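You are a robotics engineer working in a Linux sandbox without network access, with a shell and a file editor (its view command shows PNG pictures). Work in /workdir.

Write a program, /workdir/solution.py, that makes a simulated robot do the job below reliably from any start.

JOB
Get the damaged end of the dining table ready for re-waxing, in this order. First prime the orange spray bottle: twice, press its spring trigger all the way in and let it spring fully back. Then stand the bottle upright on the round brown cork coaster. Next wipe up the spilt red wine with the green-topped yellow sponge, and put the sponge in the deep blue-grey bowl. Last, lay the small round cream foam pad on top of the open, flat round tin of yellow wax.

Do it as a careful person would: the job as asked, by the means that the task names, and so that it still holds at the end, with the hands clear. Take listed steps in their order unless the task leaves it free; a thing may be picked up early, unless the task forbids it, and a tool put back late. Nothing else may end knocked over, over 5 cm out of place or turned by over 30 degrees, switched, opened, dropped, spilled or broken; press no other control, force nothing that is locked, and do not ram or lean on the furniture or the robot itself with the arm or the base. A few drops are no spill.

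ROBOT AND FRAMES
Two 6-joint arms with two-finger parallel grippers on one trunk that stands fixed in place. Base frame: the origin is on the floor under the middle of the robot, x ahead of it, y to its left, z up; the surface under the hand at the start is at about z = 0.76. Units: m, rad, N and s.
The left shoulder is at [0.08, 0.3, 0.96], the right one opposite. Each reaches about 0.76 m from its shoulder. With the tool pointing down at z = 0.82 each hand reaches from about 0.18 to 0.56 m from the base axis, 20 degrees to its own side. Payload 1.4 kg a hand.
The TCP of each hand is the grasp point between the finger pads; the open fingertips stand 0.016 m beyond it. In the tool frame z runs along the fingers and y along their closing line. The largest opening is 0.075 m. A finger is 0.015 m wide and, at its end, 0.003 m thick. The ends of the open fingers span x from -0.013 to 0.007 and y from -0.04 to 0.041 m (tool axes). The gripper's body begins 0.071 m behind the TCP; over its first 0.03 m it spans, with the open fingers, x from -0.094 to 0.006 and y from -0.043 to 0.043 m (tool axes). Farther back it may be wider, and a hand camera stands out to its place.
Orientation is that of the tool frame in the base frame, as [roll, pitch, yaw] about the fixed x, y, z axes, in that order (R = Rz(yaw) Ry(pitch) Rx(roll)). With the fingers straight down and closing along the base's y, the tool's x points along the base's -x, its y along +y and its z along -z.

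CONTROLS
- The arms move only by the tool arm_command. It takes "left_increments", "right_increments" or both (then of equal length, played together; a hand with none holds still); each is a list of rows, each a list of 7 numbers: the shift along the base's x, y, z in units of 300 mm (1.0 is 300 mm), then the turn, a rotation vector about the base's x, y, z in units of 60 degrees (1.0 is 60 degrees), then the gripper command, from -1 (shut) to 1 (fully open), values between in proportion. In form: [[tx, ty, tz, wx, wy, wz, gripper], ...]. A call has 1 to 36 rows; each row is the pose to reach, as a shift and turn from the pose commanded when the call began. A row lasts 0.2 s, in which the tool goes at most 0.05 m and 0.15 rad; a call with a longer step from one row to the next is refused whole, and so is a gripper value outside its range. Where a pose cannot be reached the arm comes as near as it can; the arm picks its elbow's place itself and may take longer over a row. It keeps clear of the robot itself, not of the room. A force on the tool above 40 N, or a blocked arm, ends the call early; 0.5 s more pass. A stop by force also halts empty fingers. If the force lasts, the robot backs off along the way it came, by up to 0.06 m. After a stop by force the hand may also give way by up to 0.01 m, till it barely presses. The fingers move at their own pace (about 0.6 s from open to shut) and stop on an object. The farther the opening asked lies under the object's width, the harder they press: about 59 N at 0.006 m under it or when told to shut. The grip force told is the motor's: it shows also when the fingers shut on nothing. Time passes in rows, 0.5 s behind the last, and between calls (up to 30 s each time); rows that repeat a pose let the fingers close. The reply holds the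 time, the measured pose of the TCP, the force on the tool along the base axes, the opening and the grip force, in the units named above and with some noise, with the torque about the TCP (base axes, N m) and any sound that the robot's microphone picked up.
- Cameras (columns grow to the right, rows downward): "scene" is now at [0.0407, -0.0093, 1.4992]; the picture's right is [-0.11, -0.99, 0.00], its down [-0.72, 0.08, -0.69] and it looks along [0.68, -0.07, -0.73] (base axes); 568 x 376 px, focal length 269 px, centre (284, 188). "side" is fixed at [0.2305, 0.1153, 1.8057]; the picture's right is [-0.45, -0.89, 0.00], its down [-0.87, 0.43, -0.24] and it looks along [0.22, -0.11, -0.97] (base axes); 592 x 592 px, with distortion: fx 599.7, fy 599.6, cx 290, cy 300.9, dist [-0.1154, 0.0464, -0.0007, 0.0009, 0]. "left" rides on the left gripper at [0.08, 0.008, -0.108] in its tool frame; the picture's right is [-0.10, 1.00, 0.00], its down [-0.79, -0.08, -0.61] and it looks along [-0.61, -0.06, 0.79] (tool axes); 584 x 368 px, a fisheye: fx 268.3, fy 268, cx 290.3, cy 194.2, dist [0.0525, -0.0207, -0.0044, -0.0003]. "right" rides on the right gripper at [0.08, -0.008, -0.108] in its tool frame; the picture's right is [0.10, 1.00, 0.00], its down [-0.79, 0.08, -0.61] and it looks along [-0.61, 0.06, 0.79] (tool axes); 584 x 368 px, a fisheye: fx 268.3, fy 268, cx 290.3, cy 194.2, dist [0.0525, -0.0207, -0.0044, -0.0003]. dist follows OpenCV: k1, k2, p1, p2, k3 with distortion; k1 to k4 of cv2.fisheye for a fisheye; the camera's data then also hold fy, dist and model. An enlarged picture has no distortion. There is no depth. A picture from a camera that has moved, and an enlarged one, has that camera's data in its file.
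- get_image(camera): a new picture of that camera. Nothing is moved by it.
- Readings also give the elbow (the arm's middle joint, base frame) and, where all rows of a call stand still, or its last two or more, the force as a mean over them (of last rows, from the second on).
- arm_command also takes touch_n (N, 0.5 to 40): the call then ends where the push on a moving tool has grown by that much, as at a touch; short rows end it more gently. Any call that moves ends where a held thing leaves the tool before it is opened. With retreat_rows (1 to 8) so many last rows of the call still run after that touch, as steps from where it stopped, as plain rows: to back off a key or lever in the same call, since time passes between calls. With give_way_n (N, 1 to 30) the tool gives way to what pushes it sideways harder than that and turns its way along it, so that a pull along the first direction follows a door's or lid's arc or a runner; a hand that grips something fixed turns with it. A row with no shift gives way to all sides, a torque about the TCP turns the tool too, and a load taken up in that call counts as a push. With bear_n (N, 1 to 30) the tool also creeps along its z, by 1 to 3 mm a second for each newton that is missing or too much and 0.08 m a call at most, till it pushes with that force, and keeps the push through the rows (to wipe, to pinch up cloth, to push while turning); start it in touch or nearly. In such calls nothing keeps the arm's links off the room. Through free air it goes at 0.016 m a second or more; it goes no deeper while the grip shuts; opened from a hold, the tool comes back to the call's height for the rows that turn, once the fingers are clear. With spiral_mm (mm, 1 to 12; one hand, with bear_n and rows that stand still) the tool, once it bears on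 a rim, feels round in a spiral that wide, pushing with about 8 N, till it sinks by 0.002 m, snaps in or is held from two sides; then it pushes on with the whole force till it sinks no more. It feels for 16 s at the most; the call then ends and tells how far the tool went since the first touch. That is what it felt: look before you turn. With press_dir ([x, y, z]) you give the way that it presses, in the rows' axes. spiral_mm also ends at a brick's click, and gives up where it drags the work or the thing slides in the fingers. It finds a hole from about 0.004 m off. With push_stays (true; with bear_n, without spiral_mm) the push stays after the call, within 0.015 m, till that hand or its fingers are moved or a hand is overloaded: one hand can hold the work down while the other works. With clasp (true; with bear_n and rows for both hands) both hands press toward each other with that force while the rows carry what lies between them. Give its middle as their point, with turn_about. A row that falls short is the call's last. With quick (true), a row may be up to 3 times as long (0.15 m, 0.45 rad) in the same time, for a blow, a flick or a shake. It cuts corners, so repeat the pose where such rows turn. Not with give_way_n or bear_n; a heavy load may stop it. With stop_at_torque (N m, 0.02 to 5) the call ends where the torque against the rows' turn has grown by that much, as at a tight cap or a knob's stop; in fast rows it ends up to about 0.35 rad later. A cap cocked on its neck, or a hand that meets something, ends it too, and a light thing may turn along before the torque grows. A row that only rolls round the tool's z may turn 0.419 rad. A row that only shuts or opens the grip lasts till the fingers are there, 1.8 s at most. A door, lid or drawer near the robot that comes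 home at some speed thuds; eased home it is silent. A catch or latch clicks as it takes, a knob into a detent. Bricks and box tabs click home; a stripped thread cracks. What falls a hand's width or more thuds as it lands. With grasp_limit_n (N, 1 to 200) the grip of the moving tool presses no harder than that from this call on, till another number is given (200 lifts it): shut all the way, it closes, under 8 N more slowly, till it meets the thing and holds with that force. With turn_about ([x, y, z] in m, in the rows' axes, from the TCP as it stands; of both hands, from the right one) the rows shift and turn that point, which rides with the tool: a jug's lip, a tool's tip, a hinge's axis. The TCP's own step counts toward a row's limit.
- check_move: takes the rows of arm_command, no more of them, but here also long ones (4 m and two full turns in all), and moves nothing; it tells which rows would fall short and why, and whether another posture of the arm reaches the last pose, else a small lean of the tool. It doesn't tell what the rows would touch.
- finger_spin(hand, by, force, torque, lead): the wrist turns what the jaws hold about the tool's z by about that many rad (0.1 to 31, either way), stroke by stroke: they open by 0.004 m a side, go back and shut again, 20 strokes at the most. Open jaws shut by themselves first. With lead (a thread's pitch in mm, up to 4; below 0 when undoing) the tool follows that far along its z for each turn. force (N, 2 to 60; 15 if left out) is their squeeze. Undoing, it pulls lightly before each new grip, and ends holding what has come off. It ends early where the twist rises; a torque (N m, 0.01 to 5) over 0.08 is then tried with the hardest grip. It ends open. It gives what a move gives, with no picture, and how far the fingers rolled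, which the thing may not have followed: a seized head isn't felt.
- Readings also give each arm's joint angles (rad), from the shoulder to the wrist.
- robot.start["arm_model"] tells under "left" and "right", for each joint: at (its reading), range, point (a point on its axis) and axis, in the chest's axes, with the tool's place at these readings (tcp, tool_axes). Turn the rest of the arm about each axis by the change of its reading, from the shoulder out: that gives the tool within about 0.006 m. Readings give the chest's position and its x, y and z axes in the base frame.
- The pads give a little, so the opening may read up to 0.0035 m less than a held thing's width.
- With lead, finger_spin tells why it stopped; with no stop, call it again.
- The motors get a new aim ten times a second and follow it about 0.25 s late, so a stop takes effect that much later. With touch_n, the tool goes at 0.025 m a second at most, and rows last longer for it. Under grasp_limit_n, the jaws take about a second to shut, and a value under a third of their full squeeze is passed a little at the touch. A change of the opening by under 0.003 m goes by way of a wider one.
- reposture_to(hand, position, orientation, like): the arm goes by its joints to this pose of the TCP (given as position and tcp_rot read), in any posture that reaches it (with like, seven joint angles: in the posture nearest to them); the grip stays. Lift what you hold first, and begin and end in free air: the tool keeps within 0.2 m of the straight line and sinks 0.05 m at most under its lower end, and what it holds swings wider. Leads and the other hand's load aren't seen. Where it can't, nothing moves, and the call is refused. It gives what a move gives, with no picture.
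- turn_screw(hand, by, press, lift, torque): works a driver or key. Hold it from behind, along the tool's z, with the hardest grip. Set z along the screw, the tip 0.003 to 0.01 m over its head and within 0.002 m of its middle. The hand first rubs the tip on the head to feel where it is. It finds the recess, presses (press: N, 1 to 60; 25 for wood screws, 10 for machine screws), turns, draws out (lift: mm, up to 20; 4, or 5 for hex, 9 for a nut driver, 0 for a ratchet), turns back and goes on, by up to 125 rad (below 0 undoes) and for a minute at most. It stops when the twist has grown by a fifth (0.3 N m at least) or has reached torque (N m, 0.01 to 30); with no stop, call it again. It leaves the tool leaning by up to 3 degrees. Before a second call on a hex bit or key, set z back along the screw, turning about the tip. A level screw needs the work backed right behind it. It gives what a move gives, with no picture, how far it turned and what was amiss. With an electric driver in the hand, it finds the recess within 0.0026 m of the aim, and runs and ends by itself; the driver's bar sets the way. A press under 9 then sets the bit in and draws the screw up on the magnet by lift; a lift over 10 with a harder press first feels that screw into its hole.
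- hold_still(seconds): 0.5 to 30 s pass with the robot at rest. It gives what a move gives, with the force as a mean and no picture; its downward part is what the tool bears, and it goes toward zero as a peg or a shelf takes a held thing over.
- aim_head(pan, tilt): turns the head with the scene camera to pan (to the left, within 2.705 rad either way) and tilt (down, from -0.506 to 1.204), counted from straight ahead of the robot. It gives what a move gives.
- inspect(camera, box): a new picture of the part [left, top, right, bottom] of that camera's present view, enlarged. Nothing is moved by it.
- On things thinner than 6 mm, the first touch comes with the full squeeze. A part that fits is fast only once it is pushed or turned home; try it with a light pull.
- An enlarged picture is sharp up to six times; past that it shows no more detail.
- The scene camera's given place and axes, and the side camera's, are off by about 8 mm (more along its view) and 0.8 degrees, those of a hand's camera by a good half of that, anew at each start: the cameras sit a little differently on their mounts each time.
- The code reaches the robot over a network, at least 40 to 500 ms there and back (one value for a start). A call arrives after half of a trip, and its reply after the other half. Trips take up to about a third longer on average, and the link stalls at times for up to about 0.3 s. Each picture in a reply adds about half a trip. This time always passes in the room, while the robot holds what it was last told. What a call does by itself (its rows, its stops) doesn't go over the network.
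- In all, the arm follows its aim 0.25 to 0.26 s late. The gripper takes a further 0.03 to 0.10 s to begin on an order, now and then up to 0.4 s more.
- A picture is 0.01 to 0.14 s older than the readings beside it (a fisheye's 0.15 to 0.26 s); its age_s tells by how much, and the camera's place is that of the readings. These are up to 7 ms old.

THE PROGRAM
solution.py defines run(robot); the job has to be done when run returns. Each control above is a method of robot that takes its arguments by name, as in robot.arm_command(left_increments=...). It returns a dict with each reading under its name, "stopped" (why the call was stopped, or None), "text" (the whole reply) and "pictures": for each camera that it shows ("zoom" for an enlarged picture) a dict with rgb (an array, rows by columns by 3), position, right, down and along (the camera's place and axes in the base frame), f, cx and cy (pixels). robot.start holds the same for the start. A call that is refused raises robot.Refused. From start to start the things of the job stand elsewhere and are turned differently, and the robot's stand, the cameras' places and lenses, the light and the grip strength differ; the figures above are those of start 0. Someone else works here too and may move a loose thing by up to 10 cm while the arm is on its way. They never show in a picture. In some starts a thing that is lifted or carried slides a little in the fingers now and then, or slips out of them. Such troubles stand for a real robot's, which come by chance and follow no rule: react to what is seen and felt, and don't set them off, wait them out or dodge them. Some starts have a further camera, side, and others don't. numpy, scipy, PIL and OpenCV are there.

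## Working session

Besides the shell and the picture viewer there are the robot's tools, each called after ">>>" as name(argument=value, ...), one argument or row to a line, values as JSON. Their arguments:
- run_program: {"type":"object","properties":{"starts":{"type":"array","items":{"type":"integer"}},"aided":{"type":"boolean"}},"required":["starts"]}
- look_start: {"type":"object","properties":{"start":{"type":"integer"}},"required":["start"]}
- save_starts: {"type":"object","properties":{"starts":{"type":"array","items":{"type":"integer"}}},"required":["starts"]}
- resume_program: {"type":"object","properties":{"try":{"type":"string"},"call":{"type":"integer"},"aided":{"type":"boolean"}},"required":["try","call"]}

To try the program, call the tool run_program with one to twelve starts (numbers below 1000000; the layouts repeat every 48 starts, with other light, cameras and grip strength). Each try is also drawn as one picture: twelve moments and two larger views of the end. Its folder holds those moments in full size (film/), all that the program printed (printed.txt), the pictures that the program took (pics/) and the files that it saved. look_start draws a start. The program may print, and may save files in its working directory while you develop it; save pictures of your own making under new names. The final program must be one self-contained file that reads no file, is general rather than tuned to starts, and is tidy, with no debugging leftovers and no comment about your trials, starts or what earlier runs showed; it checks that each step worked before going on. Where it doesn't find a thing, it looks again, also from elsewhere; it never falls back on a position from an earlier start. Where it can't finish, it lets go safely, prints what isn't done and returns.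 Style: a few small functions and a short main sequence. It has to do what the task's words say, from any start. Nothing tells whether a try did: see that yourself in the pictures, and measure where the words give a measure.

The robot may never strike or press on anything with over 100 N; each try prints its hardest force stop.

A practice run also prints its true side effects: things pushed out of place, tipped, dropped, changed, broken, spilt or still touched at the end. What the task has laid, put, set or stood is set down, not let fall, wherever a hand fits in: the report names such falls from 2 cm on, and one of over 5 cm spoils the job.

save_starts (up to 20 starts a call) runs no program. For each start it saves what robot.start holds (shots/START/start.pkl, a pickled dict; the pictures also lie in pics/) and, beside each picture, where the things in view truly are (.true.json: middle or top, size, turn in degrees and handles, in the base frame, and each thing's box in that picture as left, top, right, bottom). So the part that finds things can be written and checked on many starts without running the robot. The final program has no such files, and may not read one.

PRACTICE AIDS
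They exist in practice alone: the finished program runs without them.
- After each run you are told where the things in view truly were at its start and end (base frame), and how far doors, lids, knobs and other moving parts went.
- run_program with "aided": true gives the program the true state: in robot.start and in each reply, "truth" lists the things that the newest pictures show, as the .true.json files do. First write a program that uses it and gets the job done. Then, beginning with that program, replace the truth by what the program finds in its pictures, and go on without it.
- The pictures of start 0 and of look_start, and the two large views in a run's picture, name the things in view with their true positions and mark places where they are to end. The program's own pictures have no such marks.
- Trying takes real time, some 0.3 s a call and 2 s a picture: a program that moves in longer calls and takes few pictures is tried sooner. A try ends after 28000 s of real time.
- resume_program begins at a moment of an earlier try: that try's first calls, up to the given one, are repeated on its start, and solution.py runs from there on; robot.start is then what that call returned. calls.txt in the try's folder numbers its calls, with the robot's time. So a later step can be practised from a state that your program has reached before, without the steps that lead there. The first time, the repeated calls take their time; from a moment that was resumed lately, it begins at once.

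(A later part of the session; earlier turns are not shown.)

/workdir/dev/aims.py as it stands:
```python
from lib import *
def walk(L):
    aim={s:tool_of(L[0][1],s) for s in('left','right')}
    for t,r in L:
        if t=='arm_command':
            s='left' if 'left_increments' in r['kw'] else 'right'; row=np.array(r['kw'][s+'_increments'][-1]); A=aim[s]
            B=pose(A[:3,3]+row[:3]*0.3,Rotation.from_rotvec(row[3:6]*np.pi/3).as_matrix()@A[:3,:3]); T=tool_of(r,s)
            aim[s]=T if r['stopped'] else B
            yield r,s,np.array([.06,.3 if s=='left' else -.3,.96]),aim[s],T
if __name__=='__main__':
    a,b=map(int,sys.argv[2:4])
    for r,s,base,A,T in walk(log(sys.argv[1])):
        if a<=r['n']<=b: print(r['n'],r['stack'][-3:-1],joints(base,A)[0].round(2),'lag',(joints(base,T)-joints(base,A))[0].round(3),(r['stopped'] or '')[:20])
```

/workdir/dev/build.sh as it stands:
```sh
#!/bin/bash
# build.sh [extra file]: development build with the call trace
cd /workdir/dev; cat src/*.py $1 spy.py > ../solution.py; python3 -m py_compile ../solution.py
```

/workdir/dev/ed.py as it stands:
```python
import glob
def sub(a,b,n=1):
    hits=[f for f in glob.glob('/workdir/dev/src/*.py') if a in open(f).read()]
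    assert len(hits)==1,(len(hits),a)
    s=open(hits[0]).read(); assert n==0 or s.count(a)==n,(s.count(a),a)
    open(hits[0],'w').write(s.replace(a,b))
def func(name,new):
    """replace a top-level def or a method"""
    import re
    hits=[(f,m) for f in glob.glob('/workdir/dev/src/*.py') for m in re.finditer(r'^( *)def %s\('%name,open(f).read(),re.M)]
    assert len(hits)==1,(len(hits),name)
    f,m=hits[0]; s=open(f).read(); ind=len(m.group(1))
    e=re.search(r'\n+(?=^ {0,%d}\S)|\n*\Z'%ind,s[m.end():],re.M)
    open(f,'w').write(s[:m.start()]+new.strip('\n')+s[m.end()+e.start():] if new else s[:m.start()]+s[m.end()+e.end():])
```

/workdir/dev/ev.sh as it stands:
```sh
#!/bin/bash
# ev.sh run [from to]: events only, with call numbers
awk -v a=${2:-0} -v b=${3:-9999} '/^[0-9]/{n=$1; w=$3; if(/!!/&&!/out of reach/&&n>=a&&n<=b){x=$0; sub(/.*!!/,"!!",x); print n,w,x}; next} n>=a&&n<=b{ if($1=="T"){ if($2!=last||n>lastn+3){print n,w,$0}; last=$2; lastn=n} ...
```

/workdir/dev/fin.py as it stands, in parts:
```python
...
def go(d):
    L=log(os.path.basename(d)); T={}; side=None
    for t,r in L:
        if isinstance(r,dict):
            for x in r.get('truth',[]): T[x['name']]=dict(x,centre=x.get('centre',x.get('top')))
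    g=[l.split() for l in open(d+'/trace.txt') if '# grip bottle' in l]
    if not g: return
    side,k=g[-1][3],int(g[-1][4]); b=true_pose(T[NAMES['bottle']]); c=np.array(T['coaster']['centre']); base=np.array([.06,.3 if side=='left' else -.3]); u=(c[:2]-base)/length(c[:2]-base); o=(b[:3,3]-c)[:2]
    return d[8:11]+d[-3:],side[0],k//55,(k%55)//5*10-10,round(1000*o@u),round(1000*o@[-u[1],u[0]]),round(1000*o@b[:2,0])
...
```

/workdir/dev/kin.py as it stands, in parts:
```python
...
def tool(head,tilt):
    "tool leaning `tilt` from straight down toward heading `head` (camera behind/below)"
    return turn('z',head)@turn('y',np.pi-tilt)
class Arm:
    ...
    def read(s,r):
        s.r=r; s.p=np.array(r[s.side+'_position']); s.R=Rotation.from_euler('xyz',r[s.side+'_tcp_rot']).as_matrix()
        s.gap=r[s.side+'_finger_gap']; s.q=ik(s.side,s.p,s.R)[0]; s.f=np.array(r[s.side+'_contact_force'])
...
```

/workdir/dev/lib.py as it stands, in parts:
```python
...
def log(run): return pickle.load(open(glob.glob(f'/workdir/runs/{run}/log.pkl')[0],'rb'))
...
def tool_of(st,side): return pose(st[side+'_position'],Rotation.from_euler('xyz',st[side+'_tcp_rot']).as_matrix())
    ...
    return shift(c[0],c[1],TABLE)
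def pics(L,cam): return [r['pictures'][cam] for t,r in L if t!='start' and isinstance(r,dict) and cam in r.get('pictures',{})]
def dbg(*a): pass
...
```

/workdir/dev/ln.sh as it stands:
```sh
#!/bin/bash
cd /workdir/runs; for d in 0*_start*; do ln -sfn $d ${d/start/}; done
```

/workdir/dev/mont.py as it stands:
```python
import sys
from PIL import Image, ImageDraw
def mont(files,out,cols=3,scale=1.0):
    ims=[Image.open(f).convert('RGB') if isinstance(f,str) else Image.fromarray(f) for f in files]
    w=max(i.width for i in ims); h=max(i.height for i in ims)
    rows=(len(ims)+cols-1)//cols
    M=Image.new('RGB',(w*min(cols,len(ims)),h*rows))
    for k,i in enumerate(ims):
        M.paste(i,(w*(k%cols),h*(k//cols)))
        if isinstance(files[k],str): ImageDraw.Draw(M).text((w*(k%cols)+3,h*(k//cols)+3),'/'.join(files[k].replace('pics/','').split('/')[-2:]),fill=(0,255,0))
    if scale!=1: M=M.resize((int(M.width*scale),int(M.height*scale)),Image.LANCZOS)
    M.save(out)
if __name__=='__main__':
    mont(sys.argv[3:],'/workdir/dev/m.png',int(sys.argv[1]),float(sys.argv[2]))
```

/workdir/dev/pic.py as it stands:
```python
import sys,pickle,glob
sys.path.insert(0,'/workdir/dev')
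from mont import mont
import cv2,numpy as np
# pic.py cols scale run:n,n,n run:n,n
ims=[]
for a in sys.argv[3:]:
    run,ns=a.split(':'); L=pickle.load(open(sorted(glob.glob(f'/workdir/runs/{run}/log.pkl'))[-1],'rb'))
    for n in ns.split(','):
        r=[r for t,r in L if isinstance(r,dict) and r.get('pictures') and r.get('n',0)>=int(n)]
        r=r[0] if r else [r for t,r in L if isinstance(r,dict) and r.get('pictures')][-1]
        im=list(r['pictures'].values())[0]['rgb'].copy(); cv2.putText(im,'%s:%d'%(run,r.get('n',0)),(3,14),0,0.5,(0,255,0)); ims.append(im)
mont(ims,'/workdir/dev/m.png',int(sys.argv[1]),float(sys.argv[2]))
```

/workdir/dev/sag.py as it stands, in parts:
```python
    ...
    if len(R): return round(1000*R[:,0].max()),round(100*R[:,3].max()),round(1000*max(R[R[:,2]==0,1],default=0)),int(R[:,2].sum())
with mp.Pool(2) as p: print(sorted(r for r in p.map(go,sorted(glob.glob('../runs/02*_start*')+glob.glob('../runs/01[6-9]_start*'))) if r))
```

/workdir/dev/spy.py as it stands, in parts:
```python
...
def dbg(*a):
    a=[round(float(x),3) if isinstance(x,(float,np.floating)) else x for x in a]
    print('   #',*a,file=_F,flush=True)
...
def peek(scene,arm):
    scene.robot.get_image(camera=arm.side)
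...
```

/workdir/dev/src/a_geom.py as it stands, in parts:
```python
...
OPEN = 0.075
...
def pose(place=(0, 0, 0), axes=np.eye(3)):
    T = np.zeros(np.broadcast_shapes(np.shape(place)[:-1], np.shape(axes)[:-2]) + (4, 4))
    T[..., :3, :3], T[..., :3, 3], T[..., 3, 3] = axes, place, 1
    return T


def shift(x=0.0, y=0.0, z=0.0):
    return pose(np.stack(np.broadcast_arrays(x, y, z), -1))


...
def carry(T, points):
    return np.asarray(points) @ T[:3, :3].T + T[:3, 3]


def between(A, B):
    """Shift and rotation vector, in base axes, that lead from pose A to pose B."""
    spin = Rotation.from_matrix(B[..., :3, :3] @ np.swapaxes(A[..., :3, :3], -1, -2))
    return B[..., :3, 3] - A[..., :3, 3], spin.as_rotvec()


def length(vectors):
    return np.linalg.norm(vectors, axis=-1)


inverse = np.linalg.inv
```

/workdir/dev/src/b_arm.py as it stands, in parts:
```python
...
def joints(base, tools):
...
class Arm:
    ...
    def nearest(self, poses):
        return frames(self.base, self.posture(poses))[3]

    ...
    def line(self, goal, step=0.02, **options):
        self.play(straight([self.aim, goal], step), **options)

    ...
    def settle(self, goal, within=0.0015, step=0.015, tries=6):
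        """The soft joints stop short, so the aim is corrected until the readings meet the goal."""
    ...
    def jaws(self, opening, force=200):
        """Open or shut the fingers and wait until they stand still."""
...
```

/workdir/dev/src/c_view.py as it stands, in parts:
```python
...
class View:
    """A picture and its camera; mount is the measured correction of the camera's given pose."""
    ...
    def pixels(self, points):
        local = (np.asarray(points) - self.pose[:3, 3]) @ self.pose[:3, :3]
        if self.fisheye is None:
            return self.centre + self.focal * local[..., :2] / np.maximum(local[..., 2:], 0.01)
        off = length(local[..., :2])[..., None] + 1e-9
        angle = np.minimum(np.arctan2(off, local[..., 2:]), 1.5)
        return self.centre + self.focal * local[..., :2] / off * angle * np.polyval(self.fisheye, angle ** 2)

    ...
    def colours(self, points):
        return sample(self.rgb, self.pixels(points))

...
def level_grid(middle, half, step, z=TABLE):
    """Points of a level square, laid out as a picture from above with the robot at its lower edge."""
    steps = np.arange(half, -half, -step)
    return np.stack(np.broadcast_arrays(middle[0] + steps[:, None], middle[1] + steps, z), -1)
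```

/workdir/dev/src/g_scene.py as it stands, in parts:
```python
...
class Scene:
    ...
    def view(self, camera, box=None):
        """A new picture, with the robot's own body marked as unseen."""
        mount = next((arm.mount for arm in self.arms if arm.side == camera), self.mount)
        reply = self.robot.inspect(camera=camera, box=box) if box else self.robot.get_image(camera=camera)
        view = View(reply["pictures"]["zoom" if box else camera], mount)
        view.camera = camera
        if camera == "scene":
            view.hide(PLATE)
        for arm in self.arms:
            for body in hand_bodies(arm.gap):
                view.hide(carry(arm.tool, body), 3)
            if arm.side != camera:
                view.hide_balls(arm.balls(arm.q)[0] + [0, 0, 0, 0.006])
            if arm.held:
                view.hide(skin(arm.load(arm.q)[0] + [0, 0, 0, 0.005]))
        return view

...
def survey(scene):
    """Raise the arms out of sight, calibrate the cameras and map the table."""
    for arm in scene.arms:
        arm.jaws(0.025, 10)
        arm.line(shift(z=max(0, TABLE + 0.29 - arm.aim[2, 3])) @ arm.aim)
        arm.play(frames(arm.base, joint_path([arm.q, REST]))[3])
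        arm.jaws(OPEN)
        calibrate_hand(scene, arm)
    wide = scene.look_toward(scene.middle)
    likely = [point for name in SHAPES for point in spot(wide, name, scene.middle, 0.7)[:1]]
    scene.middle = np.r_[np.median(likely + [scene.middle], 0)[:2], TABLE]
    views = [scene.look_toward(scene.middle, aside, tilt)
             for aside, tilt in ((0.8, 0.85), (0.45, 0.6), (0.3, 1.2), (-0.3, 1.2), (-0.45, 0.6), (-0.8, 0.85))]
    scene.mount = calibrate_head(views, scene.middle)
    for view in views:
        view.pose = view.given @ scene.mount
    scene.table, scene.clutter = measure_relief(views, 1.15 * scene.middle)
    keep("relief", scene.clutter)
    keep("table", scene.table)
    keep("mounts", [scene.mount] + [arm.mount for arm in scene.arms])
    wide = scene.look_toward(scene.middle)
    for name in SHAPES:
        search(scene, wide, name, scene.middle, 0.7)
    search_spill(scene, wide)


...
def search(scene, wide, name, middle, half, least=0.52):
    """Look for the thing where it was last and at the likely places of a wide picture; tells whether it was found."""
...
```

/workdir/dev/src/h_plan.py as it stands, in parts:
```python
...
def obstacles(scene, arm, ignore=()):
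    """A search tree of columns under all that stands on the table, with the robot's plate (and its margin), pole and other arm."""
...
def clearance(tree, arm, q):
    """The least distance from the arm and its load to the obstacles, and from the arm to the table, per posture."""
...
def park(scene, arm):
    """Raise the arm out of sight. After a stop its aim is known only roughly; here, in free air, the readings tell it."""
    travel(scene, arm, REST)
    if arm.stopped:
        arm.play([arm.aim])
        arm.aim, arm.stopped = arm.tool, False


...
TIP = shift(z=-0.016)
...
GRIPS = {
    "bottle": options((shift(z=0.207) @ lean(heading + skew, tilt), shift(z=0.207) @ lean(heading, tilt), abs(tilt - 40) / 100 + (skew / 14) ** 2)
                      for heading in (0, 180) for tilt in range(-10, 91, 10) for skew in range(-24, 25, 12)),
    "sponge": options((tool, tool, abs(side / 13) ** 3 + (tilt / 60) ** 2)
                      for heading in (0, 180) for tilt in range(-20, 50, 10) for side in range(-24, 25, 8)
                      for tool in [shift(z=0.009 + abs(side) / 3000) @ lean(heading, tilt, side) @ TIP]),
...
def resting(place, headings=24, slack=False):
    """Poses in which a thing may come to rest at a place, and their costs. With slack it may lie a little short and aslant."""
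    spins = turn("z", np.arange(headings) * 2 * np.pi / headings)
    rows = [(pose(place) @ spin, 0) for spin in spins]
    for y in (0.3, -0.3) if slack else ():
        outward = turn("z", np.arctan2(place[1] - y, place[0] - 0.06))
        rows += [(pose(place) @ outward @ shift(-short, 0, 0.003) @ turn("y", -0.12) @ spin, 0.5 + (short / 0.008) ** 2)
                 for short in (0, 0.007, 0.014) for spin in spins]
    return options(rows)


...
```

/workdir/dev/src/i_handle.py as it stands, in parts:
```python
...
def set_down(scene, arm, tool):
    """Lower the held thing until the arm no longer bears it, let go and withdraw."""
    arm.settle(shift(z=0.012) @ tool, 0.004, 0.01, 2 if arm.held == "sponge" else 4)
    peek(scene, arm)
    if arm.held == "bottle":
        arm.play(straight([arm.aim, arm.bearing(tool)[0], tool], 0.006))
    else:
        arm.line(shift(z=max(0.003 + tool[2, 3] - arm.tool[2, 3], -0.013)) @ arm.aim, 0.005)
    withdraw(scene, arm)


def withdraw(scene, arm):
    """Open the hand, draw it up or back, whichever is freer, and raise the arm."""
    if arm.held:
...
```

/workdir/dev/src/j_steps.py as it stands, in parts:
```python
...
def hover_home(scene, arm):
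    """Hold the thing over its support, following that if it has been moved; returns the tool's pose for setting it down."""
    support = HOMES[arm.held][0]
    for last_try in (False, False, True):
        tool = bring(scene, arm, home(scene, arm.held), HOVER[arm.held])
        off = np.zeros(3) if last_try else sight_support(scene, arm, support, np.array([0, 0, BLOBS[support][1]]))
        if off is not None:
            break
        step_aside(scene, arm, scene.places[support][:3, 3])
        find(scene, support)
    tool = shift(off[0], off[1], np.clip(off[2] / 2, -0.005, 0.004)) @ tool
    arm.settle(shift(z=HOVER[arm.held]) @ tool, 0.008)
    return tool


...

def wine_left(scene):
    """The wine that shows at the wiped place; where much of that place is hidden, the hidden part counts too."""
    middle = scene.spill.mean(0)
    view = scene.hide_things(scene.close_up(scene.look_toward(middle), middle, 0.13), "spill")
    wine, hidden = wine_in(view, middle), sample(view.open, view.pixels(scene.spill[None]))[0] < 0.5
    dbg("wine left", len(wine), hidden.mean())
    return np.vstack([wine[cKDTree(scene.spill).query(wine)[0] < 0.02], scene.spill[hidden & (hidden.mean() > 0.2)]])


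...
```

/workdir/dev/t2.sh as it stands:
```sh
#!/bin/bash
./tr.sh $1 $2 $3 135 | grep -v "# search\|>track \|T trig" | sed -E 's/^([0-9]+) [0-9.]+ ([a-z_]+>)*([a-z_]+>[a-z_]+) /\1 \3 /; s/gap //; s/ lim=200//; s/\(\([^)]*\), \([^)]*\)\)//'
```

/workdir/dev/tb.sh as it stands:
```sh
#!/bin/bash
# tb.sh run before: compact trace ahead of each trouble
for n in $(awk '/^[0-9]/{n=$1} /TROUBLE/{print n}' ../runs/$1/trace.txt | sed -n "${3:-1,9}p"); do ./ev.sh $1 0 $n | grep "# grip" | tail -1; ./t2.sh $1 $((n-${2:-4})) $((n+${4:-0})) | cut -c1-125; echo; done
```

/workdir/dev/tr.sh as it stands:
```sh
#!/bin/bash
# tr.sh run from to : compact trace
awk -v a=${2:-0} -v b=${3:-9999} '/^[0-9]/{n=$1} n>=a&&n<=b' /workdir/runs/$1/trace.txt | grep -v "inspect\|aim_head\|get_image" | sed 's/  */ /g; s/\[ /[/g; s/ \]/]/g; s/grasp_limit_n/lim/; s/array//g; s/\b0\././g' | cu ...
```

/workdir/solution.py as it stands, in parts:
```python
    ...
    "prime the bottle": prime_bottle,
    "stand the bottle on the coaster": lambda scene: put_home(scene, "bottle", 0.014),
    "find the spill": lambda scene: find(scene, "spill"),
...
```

```bash
cd /workdir/dev && ./ln.sh; cat > wiped.py <<'E'
from lib import *
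import os
A,B=[],[]
for d in sorted(sum((glob.glob('../runs/'+a) for a in sys.argv[1:]),[])):
    L=log(os.path.basename(d)); M=[r for t,r in L if t=='mounts'][0]
    mid=np.float32(re.findall(r'# scrub \[([^\]]*)\]',open(d+'/trace.txt').read())[0].split()); V=[]
    for t,r in L:
        if t=='get_image': wide=r['pictures'].get('scene')
        if t=='inspect' and wide and ('search_spill' in r['stack'] or 'wine_left' in r['stack']):
            w=View(wide,M[0]); v=View(r['pictures']['zoom']); v.pose=w.pose@inverse(w.given)@v.given
            if abs(v.pixels(mid)/v.rgb.shape[1::-1]-.5).max()<.2: V.append((v,'wine_left' in r['stack']))
    g=level_grid(mid,0.12,0.001); a=[v for v,k in V if not k][-1].colours(g); cv2.putText(a,d.split('start')[1],(3,14),0,0.5,(0,255,0)); A.append(a); B.append(V[-1][0].colours(g))
ims=[]
for k in range(0,len(A),5): ims+=A[k:k+5]+[A[0]*0]*(5-len(A[k:k+5]))+B[k:k+5]
mont(ims,'m.png',5,0.9)
E
python3 wiped.py '031_start*'
```

```text
(no output)
```

View /workdir/dev/m.png

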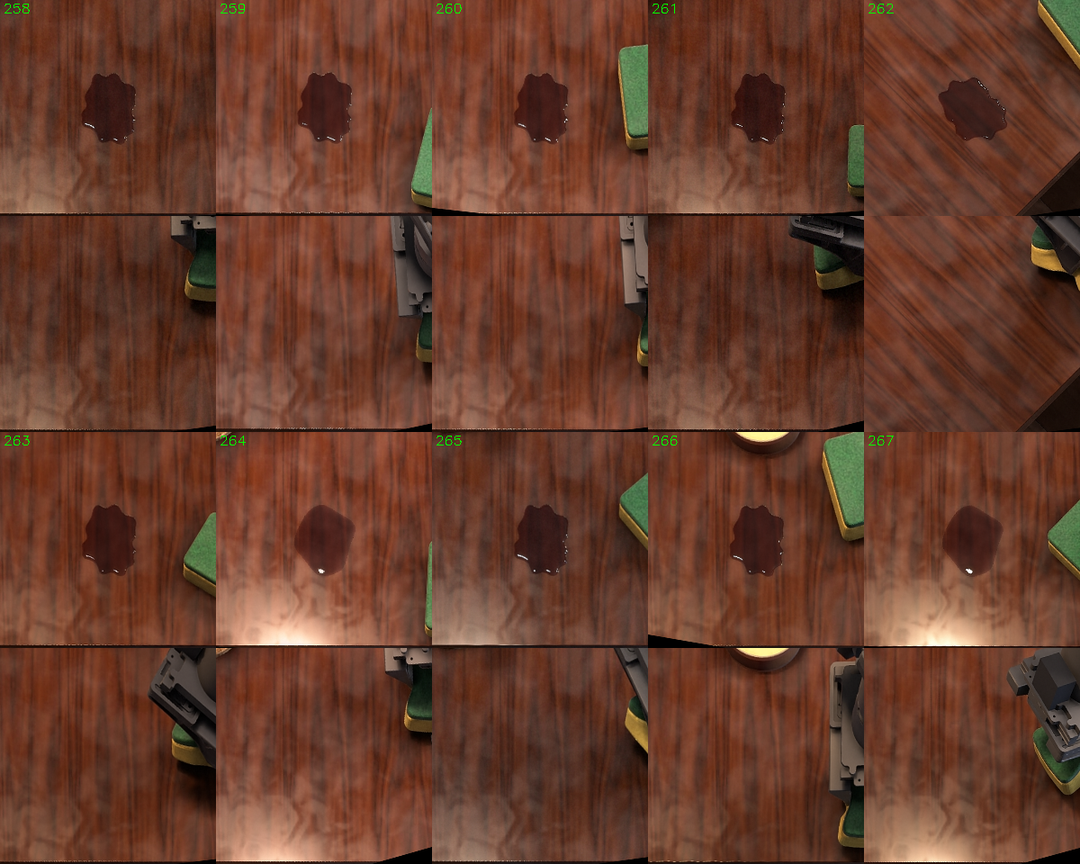

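```bash
cd /workdir/runs; for r in 02[3-9]_[0-9]* 030_[0-9]*; do echo -n "$r:"; grep "T trig" $r/trace.txt | awk '{printf " %s",$3}'; echo; done | sed 's/-0.0/0/g; s/\.0//g' | awk -F: '{c[$2]++; n[$2]=$1} END{for(k in c) print c[k],n[k],k}' | sort -rn | cut -c1-100; cd ../dev; ./ev.sh 031_258 130 215 | grep -v "^[0-9]* # moved" | head -24; ./ev.sh 031_259 220 345 | head -40; ./tb.sh 031_262 7 1,1 | grep "#"
```

```text
34 030_257  20 0 20 0
11 030_256 
143 # at home bottle .009
146 # spill [.424 .063 .76] 3590 .66
149 # direct [5.778 1.049]
149 # grip sponge right 24 [[.443 .858 1.37 .761 .085 .506]]
155 # track sponge [-.001 .007 .004] [2. 2. -.] .962 1.0
159 # track sponge [. -.001 -.002] [2. 1. -.] .966 1.0
170 # bring .045 [[.776 1.144 .823 1.048 .122 .768]] [-.001 .006 .002]
171 # scrub [.419 .063 .76] [.044 .035 .035] [-.045 -.035 .] [.045 .035 .]
175 # bring .656 [[.519 .991 .967 1.032 .086 .513]] [-.001 .006 .002]
179 # wine left 547 .0
179 # bring inf [[.787 1.361 .392 1.265 .123 .78]] [-.001 .006 .002]
179 # TROUBLE the sponge cannot be brought to its place with this grip
179 # bring .68 [[.501 .862 1.366 .76 .084 .495]] [-.001 .006 .002]
191 # wine left 521 .0
194 # direct [5.001 .93]
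194 # grip sponge right 31 [[.527 .699 1.678 .437 .123 .346]]
200 # track sponge [-.002 .007 .003] [2. 1. .] .981 1.0
203 # track sponge [-. -. -.001] [2. 1. -.] .981 1.0
209 # bring .029 [[.825 1.047 1.028 .768 .184 .536]] [-.002 .007 .002]
210 # scrub [.429 .083 .76] [.035 .035 .035] [-.045 -.045 .] [.045 .035 .]
214 # bring .73 [[.553 .823 1.325 .693 .181 .526]] [-.002 .007 .002]
223 # wine left 0 .0
223 # bring 2.286 [[.316 .586 1.829 .276 .277 .514]] [.004 .003 -.004]
227 # moved bowl [-. . -.]
229 # track bowl [.004 -.002 .002] [. -. .] .879 .488
243 # at home sponge .003
249 # at home pad .188
252 # direct [2.687 inf]
252 # relay 3.029 [.629 -.034 .76]
252 # grip pad left 444 [[-.532 1.181 .993 .112 -.006 -.005]]
256 # moved pad [.002 -.001 -.001]
259 # track pad [.011 .002 -.021] [4. 2. .] .759 1.0
263 # track pad [.006 -.003 .] [4. 1. -.] .793 1.0
274 # bring 1.845 [[-.266 1.313 .715 .138 . .]] [.017 -.001 -.02]
278 # moved tin [. . .002]
280 # track tin [.002 .001 .001] [4. 5. .] .981 1.0
302 # at home pad .022
302 # TROUBLE the pad did not come to rest in the middle of the tin
308 # at home pad .023
311 # direct [1.843 inf]
311 # grip pad left 477 [[-.294 1.239 .817 .187 -.149 -.118]]
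319 # moved pad [. . .]
322 # track pad [.003 .008 .003] [5. 4. .] .593 1.0
326 # track pad [.009 .001 -.002] [3. 5. -.] .519 1.0
334 # TROUBLE the fingers did not close on the pad
344 # at home pad .014
202 # grip pad left 3 [[-.401 1.181 .944 .273 -.28 -.291]]
 # moved pad [.002 .001 -.001]
 # track pad [.007 -.005 -.] [-2. -2. -.] .602 1.0
 # track pad [.001 .003 .003] [-2. 4. .] .484 1.0
 # TROUBLE the pad is no longer where it was seen
```

```bash
cd /workdir/dev && cat > padland.py <<'E'
from aims import *
import os,multiprocessing as mp
def go(d):
    L=log(os.path.basename(d)); txt=open(d+'/trace.txt').read(); seen=None
    m=re.search(r'# grip pad (\w+) (\d+)(?:(?!# grip).)*?# track tin(?:(?!# grip|TROUBLE).)*?# search pad \[[^\]]*\] \[([^\]]*)\].*?# search tin \[[^\]]*\] \[([^\]]*)\]',txt,re.S)
    if not m: return
    k=int(m.group(2)); off=np.float32(m.group(3).split())-np.float32(m.group(4).split())
    for t,r in L:
        if t=='track' and r[0]=='tin': seen=carry(r[3],[0,0,.021])
        if t=='arm_command' and seen is not None:
            s=m.group(1)
            if r['stack'][-2:]==['withdraw','jaws']:
                u=seen[:2]-[.06,.3 if s=='left' else -.3]; R=length(u); u/=R; P=T@inverse(GRIPS['pad'][1][k]); v=[-u[1],u[0]]
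                return round(R*1000),k%8,round(1000*(P[:3,3]-seen)[:2]@u),round(1000*off[:2]@u),round(1000*off[:2]@v),round(gap*1000),d.split('start')[1]
            T=tool_of(r,s); gap=r[s+'_finger_gap']
with mp.Pool(2) as p: R=[r for r in p.map(go,sorted(sum((glob.glob('../runs/'+a) for a in sys.argv[1:]),[]))) if r]
print('; '.join(' '.join(map(str,r)) for r in sorted(R) if r[0]>680 or abs(r[3])>7))
E
python3 padland.py '02*_start*' '03*_start*'
```

```text
608 2 -3 -12 -3 46 178; 636 4 0 9 -3 48 253; 681 4 1 -7 -5 46 50003; 697 3 -2 -4 4 41 168; 700 3 1 -1 -3 47 251; 700 6 -1 -4 -5 32 83456; 701 3 -7 -10 1 46 216789; 701 4 0 -5 0 41 264; 702 6 0 -3 5 45 197; 706 3 -11 -6 1 48 261; 706 4 1 0 1 46 187; 706 4 3 8 7 42 94567; 711 5 3 -1 -1 46 193; 718 4 -9 -12 3 44 260; 720 5 -5 -1 1 43 169; 722 4 -11 -9 0 47 258; 725 5 -11 -2 1 37 265; 728 5 -7 -2 4 41 188; 730 4 -18 -22 4 46 259; 731 6 -10 -9 3 45 198
```

```bash
cd /workdir/dev && cat > /tmp/e.py <<'E'
import sys; sys.path.insert(0,'/workdir/dev')
from ed import *
func('withdraw','''
def release(scene, arm):
    if arm.held:
        scene.places[arm.held], arm.held = inverse(arm.bias) @ arm.tool @ inverse(arm.grip), None
    arm.jaws(OPEN)


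def push_pad(scene, arm, tool, short):
    """Where the arm fell short with the pad, let go and push it the rest of the way with both fingertips."""
    ahead = tool[:3, 2] * (1, 1, 0) / length(tool[:2, 2])
    edge = carry(tool @ inverse(arm.grip), [0, 0, 0.011]) - 0.034 * ahead
    end = pose(edge, arm.tool[:3, :3]) @ TIP
    release(scene, arm)
    arm.settle(pose(-short - 0.008 * ahead) @ end, 0.003, 0.01)
    arm.jaws(0.03, 5)
    arm.settle(end, 0.002, 0.005)
    peek(scene, arm)


def withdraw(scene, arm):
    """Open the hand, draw it up or back, whichever is freer, and raise the arm."""
    release(scene, arm)
    exits = arm.nearest(shift(z=np.array([0.045, 0.025, 0])) @ arm.tool @ shift(z=np.array([0, -0.025, -0.05])))
    apart = clearance(obstacles(scene, arm), arm, joints(arm.base, exits))
    arm.line(exits[np.minimum(apart, 0.015).argmax()], 0.012)
    park(scene, arm)
''')
sub('''-0.013)) @ arm.aim, 0.005)
''','''-0.013)) @ arm.aim, 0.005)
    short = between(arm.tool, tool)[0] * (1, 1, 0)
    dbg("short", short)
    if arm.held == "pad" and short @ tool[:3, 2] > 0.006:
        push_pad(scene, arm, tool, short)
''')
sub('''0.5 + (short / 0.008) ** 2)
                 for short in (0, 0.007, 0.014) for spin in spins]''','''0.5 + (short / 0.014) ** 2)
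                 for short in (0, 0.007, 0.014) for spin in spins]''')
E
python3 /tmp/e.py; grep -n "slack" src/*.py | cut -c1-160
```

```text
src/h_plan.py:130:def resting(place, headings=24, slack=False):
src/h_plan.py:131:    """Poses in which a thing may come to rest at a place, and their costs. With slack it may lie a little short and aslant."""
src/h_plan.py:134:    for y in (0.3, -0.3) if slack else ():
src/j_steps.py:50:    poses, costs = resting(np.r_[place[:2, 3], TABLE + height], slack=name == "pad")
```

```bash
cd /workdir/dev && cat > /tmp/e.py <<'E'
import sys; sys.path.insert(0,'/workdir/dev')
from ed import *
sub('short @ tool[:3, 2] > 0.006','short @ tool[:3, 2] > 0.007')
sub('''    tool = shift(off[0], off[1], np.clip(off[2] / 2, -0.005, 0.004)) @ tool
''','''    x, y, _ = off + between(tool @ inverse(arm.grip), arm.bias @ scene.places[support])[0]
    tool = shift(x, y, np.clip(off[2] / 2, -0.005, 0.004)) @ tool
''')
E
python3 /tmp/e.py; ./build.sh
```

```text
(no output)
```

>>> run_program(
  starts=[259,105678,198,260],
  aided=true,
)

```text
start 259: the program ran to its end; ended at 553 s after 320 calls; force stops 0; side effects: none; picture: runs/032_start259/film.png
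truly, at the start (base frame, m): small spray bottle trigger middle [0.417, 0.304, 0.94], turned to -0.0 degrees (shut 0.0, open 20.0); small spray bottle middle [0.428, 0.275, 0.872], turned -69.0 degrees; coaster top [0.671, 0.337, 0.766], turned -17.0 degrees; sponge middle [0.401, -0.026, 0.776]; slop bowl middle [0.497, -0.188, 0.803], turned 16.0 degrees; round foam wax pad middle [0.63, -0.034, 0.772]; furniture wax tin middle [0.746, 0.112, 0.771], turned -116.0 degrees; wax tin lid middle [0.48, -0.37, 0.764], turned 180.0 degrees; coaster middle [0.671, 0.337, 0.763], turned -17.0 degrees; pepper mill middle [0.645, -0.17, 0.85], turned -180.0 degrees; butter dish lid middle [0.665, -0.35, 0.796], turned -90.0 degrees; butter dish middle [0.665, -0.35, 0.768], turned -90.0 degrees; salt shaker middle [0.705, -0.19, 0.804], turned -180.0 degrees; water jug middle [0.86, 0.31, 0.865], turned 20.0 degrees; remote off button middle [0.8, -0.308, 0.77], slid to -0.0 (shut 0.0, open 0.002); remote dim button middle [0.8, -0.331, 0.77], slid to -0.0 (shut 0.0, open 0.002)
truly, at the end (base frame, m): small spray bottle trigger middle [0.629, 0.332, 0.946], turned to -0.0 degrees (shut 0.0, open 20.0); small spray bottle middle [0.659, 0.332, 0.878], turned 0.0 degrees; coaster top [0.671, 0.337, 0.766], turned -17.0 degrees; sponge middle [0.498, -0.188, 0.796]; slop bowl middle [0.497, -0.188, 0.803], turned 16.0 degrees; round foam wax pad middle [0.743, 0.117, 0.792]; furniture wax tin middle [0.742, 0.111, 0.771], turned -119.0 degrees
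truly, parts that move: small spray bottle trigger turns from 0 (shut) to 20 (open) degrees: -0 at the start, -0 to 20 on the way, -0 at the end; remote off button slides from 0 (shut) to 2 (open) mm: -0 at the start, -0 to -0 on the way, -0 at the end; remote dim button slides from 0 (shut) to 2 (open) mm: -0 at the start, -0 to -0 on the way, -0 at the end; remote on button slides from 0 (shut) to 2 (open) mm: -0 at the start, -0 to -0 on the way, -0 at the end
Trying to stand the bottle on the coaster: the bottle did not come to rest in the middle of the coaster
The job is done.

start 105678: the program ran to its end; ended at 420 s after 255 calls; force stops 0; side effects: none; picture: runs/032_start105678/film.png
truly, at the start (base frame, m): small spray bottle trigger middle [0.41, 0.191, 0.94], turned to -0.0 degrees (shut 0.0, open 20.0); small spray bottle middle [0.437, 0.204, 0.872], turned 26.0 degrees; coaster top [0.618, 0.271, 0.766], turned -92.0 degrees; sponge middle [0.532, -0.082, 0.776]; slop bowl middle [0.38, -0.248, 0.803], turned -166.0 degrees; round foam wax pad middle [0.723, 0.012, 0.772]; furniture wax tin middle [0.593, 0.104, 0.771], turned 51.0 degrees; wax tin lid middle [0.43, -0.42, 0.764], turned 180.0 degrees; pepper mill middle [0.595, -0.22, 0.85], turned -180.0 degrees; butter dish lid middle [0.615, -0.4, 0.796], turned -90.0 degrees; butter dish middle [0.615, -0.4, 0.768], turned -90.0 degrees; salt shaker middle [0.655, -0.24, 0.804], turned -180.0 degrees; coaster middle [0.618, 0.271, 0.763], turned -92.0 degrees; remote off button middle [0.75, -0.358, 0.77], slid to -0.0 (shut 0.0, open 0.002); remote dim button middle [0.75, -0.381, 0.77], slid to -0.0 (shut 0.0, open 0.002); candle remote middle [0.75, -0.38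, 0.764], turned -180.0 degrees
truly, at the end (base frame, m): small spray bottle trigger middle [0.579, 0.255, 0.946], turned to -0.0 degrees (shut 0.0, open 20.0); small spray bottle middle [0.608, 0.264, 0.878], turned 17.0 degrees; coaster top [0.618, 0.271, 0.766], turned -92.0 degrees; sponge middle [0.381, -0.247, 0.796]; slop bowl middle [0.38, -0.248, 0.803], turned -166.0 degrees; round foam wax pad middle [0.619, 0.105, 0.793]; furniture wax tin middle [0.602, 0.108, 0.771], turned 55.0 degrees
truly, parts that move: small spray bottle trigger turns from 0 (shut) to 20 (open) degrees: -0 at the start, -0 to 20 on the way, -0 at the end; remote off button slides from 0 (shut) to 2 (open) mm: -0 at the start, -0 to -0 on the way, -0 at the end; remote dim button slides from 0 (shut) to 2 (open) mm: -0 at the start, -0 to -0 on the way, -0 at the end; remote on button slides from 0 (shut) to 2 (open) mm: -0 at the start, -0 to -0 on the way, -0 at the end
The job is done.

start 198: the program ran to its end; ended at 448 s after 261 calls; force stops 0; side effects: none; picture: runs/032_start198/film.png
truly, at the start (base frame, m): small spray bottle trigger middle [0.395, 0.157, 0.94], turned to -0.0 degrees (shut 0.0, open 20.0); small spray bottle middle [0.426, 0.161, 0.872], turned 7.0 degrees; coaster top [0.581, 0.142, 0.766], turned 53.0 degrees; sponge middle [0.399, -0.066, 0.776]; slop bowl middle [0.412, -0.254, 0.803], turned 164.0 degrees; round foam wax pad middle [0.626, 0.011, 0.772]; furniture wax tin middle [0.748, 0.102, 0.771], turned -23.0 degrees; wax tin lid middle [0.43, -0.42, 0.764], turned 180.0 degrees; pepper mill middle [0.595, -0.22, 0.85], turned -180.0 degrees; butter dish lid middle [0.615, -0.4, 0.796], turned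 -90.0 degrees; butter dish middle [0.615, -0.4, 0.768], turned -90.0 degrees; coaster middle [0.581, 0.142, 0.763], turned 53.0 degrees; salt shaker middle [0.655, -0.24, 0.804], turned -180.0 degrees; candle remote middle [0.75, -0.38, 0.764], turned -180.0 degrees; soup spoon middle [0.74, -0.14, 0.769], turned -88.0 degrees; water jug middle [0.81, 0.26, 0.865], turned 20.0 degrees
truly, at the end (base frame, m): small spray bottle trigger middle [0.537, 0.142, 0.946], turned to -0.0 degrees (shut 0.0, open 20.0); small spray bottle middle [0.567, 0.144, 0.878], turned 4.0 degrees; coaster top [0.581, 0.142, 0.766], turned 53.0 degrees; sponge middle [0.413, -0.255, 0.796]; slop bowl middle [0.412, -0.254, 0.803], turned 164.0 degrees; round foam wax pad middle [0.728, 0.1, 0.792]; furniture wax tin middle [0.739, 0.097, 0.771], turned -16.0 degrees
truly, parts that move: small spray bottle trigger turns from 0 (shut) to 20 (open) degrees: -0 at the start, -0 to 20 on the way, -0 at the end; remote off button slides from 0 (shut) to 2 (open) mm: -0 at the start, -0 to -0 on the way, -0 at the end; remote dim button slides from 0 (shut) to 2 (open) mm: -0 at the start, -0 to -0 on the way, -0 at the end
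The job is done.

start 260: the program ran to its end; ended at 402 s after 260 calls; force stops 0; side effects: none; picture: runs/032_start260/film.png
truly, at the start (base frame, m): small spray bottle trigger middle [0.364, 0.22, 0.94], turned to -0.0 degrees (shut 0.0, open 20.0); small spray bottle middle [0.394, 0.211, 0.872], turned -16.0 degrees; coaster top [0.622, 0.279, 0.766], turned 147.0 degrees; sponge middle [0.472, -0.06, 0.776]; slop bowl middle [0.493, -0.229, 0.803], turned -172.0 degrees; round foam wax pad middle [0.667, -0.085, 0.772]; furniture wax tin middle [0.679, 0.042, 0.771], turned -45.0 degrees; wax tin lid middle [0.48, -0.42, 0.764], turned 180.0 degrees; coaster middle [0.622, 0.279, 0.763], turned 147.0 degrees; pepper mill middle [0.645, -0.22, 0.85], turned -180.0 degrees; butter dish lid middle [0.665, -0.4, 0.796], turned -90.0 degrees; butter dish middle [0.665, -0.4, 0.768], turned -90.0 degrees; salt shaker middle [0.705, -0.24, 0.804], turned -180.0 degrees; remote off button middle [0.8, -0.358, 0.77], slid to -0.0 (shut 0.0, open 0.002); candle remote middle [0.8, -0.38, 0.764], turned -180.0 degrees; soup spoon middle [0.79, -0.14, 0.769], turned -88.0 degrees
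truly, at the end (base frame, m): small spray bottle trigger middle [0.581, 0.281, 0.946], turned to -0.0 degrees (shut 0.0, open 20.0); small spray bottle middle [0.611, 0.281, 0.878], turned 1.0 degrees; coaster top [0.622, 0.279, 0.766], turned 147.0 degrees; sponge middle [0.496, -0.231, 0.796]; slop bowl middle [0.493, -0.229, 0.803], turned -172.0 degrees; round foam wax pad middle [0.678, 0.045, 0.792]; furniture wax tin middle [0.679, 0.042, 0.771], turned -46.0 degrees
truly, parts that move: small spray bottle trigger turns from 0 (shut) to 20 (open) degrees: -0 at the start, -0 to 20 on the way, -0 at the end; remote off button slides from 0 (shut) to 2 (open) mm: -0 at the start, -0 to -0 on the way, -0 at the end; remote dim button slides from 0 (shut) to 2 (open) mm: -0 at the start, -0 to -0 on the way, -0 at the end
The job is done.
```

```bash
cd /workdir/dev; ./ln.sh; for r in 198 105678; do n=$(awk '/^[0-9]/{n=$1} /# grip pad/{print n; exit}' ../runs/032_$r/trace.txt); ./ev.sh 032_$r $n 999 | grep -v moved | sed 's/[a-z_]*>\([a-z_]*>\)/\1/'; done
```

```text
185 # direct [10.481 inf]
185 # relay 10.923 [.625 .011 .76]
185 # grip pad left 5 [[-.574 1.09 1.188 .041 -.442 -.379]]
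196 # track pad [.009 -.01 .01] [-1. -4. -.] .666 1.0
199 # track pad [-.001 .002 -.] [. -3. -.] .627 1.0
201 pick_up>jaws T pad [.626, .009, .772] .784
205 # bring 11.052 [[-.18 1.378 .587 .248 .485 .406]] [.009 -.008 .01]
211 sight_support>track T pad [.727, .112, .811] .826
212 # track tin [-.004 .004 .007] [. -3. .] .909 1.0
224 # short [.016 -.003 -.]
226 settle>line T bot [.569, .143, .878] 2.0 0
226 settle>line T pad [.731, .111, .793] .806
227 settle>line T bot [.568, .143, .878] 3.0 0
231 push_pad>jaws T pad [.73, .11, .793] .806
239 release>jaws T pad [.725, .093, .792] .805
239 release>jaws T tin [.739, .097, .771] -16.0 0
240 withdraw>line T pad [.728, .1, .792] .804
255 # at home pad .014
261 # at home bottle .005
261 # cpu 56.347
199 # direct [16.995 inf]
199 # relay 18.655 [.512 -.028 .76]
199 # grip pad left 463 [[-.433 1.387 .633 .165 -.098 -.069]]
214 # track pad [.012 . -.013] [2. . .] .763 1.0
219 # track pad [.003 .002 .001] [2. -. .] .678 1.0
220 settle>line T tin [.601, .108, .771] 55.0 0
226 pick_up>jaws T pad [.723, .007, .773] .786
226 pick_up>jaws T tin [.602, .108, .771] 55.0 0
229 pick_up>line T pad [.722, .007, .774] .788
230 # bring .042 [[-.368 .723 1.892 -.433 -.044 -.031]] [.015 .002 -.012]
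236 # track tin [.011 .005 -.004] [3. 2. .] .981 1.0
237 settle>line T pad [.615, .104, .809] .823
240 # short [-.001 -. -.]
249 # at home pad .02
255 # at home bottle .006
255 # cpu 82.329
```

```bash
cd /workdir/dev; ./t2.sh 032_198 218 240 | grep -v "T " | cut -c1-90; for r in 198 259 260; do awk '/push_pad>peek/{print $1}' ../runs/032_$r/trace.txt; done | tr '\n' ' ' > /tmp/n; read a b c < /tmp/n; python3 pic.py 3 0.7 032_198:$a 032_259:$b 032_260:$c
```

```text
218 settle>line L n2 d[-.3 -.2 2.] p[.718 .113 .837] F[4.4 . -2.7] .0449/2.7 
219 settle>line L n5 d[5.7 -1.2 -10.8] p[.728 .111 .848] F[-1. .3 -.4] .0449/3.6 
220 settle>line L n4 d[1.1 -.8 -16.5] p[.727 .111 .832] F[-8.5 1.6 1.8] .0449/3.2 
221 settle>line L n3 d[.2 . -3.5] p[.727 .111 .825] F[2.2 . 2.6] .0449/3.0 
222 settle>line L n2 d[-.1 .1 1.3] p[.728 .111 .826] F[-4.6 1.8 .5] .0449/3.1 
224 set_down>line L n3 d[-. . -7.] p[.728 .11 .823] F[-10.1 1.9 2.] .0449/2.8 
 # short [.016 -.003 -.]
225 release>jaws L n2 d[. . .] p[.729 .111 .822] F[-1. -.4 1.4] .0748/.0
226 settle>line L n7 d[-31.3 28.7 -5.8] p[.697 .137 .803] F[8.1 -2.1 -2.3] .0748/.0 
227 settle>line L n2 d[.4 2. 11.] p[.697 .139 .808] F[7. -1. -3.6] .0748/.0 
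228 settle>line L n1 d[.8 .6 6.6] p[.695 .14 .811] F[.6 -1. -4.3] .0748/.2 
229 settle>line L n1 d[1.8 -.2 3.7] p[.695 .141 .815] F[.3 -.3 -4.] .0748/.0 
230 settle>line L n1 d[1.4 -.8 1.1] p[.698 .14 .819] F[4.9 -1. -1.8] .0748/.0 
231 push_pad>jaws L n2 d[. . .] p[.698 .14 .82] F[5.7 -.9 -.9] .0292/.1 lim=5
232 settle>line L n7 d[21.1 -9.1 -3.5] p[.723 .134 .835] F[-10.6 1.9 .7] .0292/.1 
233 settle>line L n5 d[-3.4 -1.9 -15.1] p[.724 .131 .828] F[-6.3 1.6 3.] .0292/.1 
234 settle>line L n4 d[-4.2 .3 -9.6] p[.726 .131 .822] F[7.8 -1.2 1.3] .0292/.0 
235 settle>line L n3 d[-4.7 .5 -3.6] p[.722 .131 .823] F[-7.5 2.2 3.] .0292/.0 
236 settle>line L n1 d[-1.9 -. -3.7] p[.723 .131 .822] F[3.4 .3 2.5] .0292/.1 
237 settle>line L n1 d[-2.2 .1 -3.2] p[.723 .131 .82] F[13.2 -1.6 1.7] .0292/.0 
239 release>jaws L n2 d[-. . .] p[.728 .13 .829] F[7.2 -1.3 -.6] .0748/.1 !! ['left hand o
240 withdraw>line L n10 d[6.8 14.5 73.6] p[.71 .144 .852] F[4.2 -.8 -1.7] .0751/.0 
 # travel 16 14.338 .0 .002Traceback (most recent call last):
  File "/workdir/dev/pic.py", line 10, in <module>
    r=[r for t,r in L if isinstance(r,dict) and r.get('pictures') and r.get('n',0)>=int(n)]
                                                                                    ~~~^^^
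ValueError: invalid literal for int() with base 10: ''
```

View /workdir/dev/m.png

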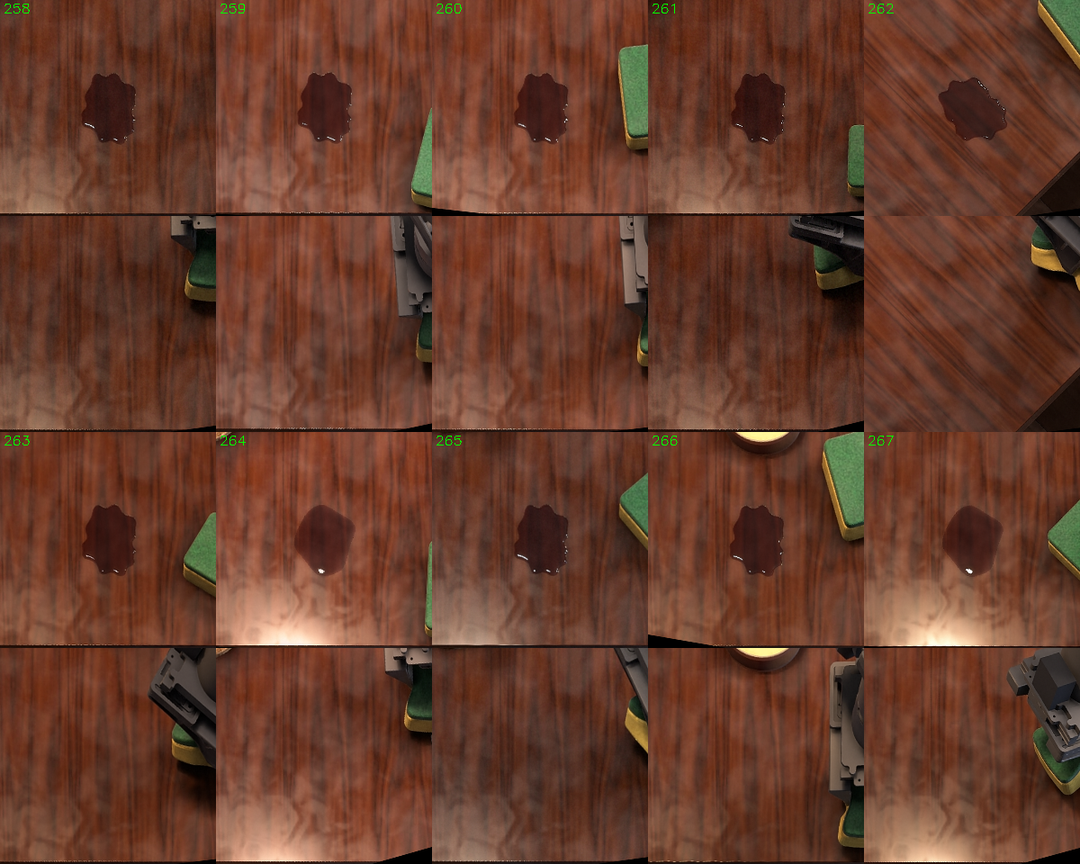

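```bash
cd /workdir/dev && cat > /tmp/e.py <<'E'
import sys; sys.path.insert(0,'/workdir/dev')
from ed import *
func('push_pad','')
func('release','')
sub('''    release(scene, arm)
''','''    if arm.held:
        scene.places[arm.held], arm.held = inverse(arm.bias) @ arm.tool @ inverse(arm.grip), None
    arm.jaws(OPEN)
''')
sub('''    short = between(arm.tool, tool)[0] * (1, 1, 0)
    dbg("short", short)
    if arm.held == "pad" and short @ tool[:3, 2] > 0.007:
        push_pad(scene, arm, tool, short)
''','')
sub('(short / 0.014)','(short / 0.008)')
sub('"bottle", 0.014)','"bottle", 0.015)')
E
python3 /tmp/e.py; python3 final.py; wc -l ../solution.py; grep -n "dbg\|peek\|keep(" ../solution.py; cp ../solution.py final_v1.py; python3 -m pyflakes ../solution.py 2>&1 | head
```

```text
1245 lines; longest 151
1244 ../solution.py
649:    def keep(self, name, place):
720:        scene.keep(name, found)
python3.13: No module named pyflakes
```

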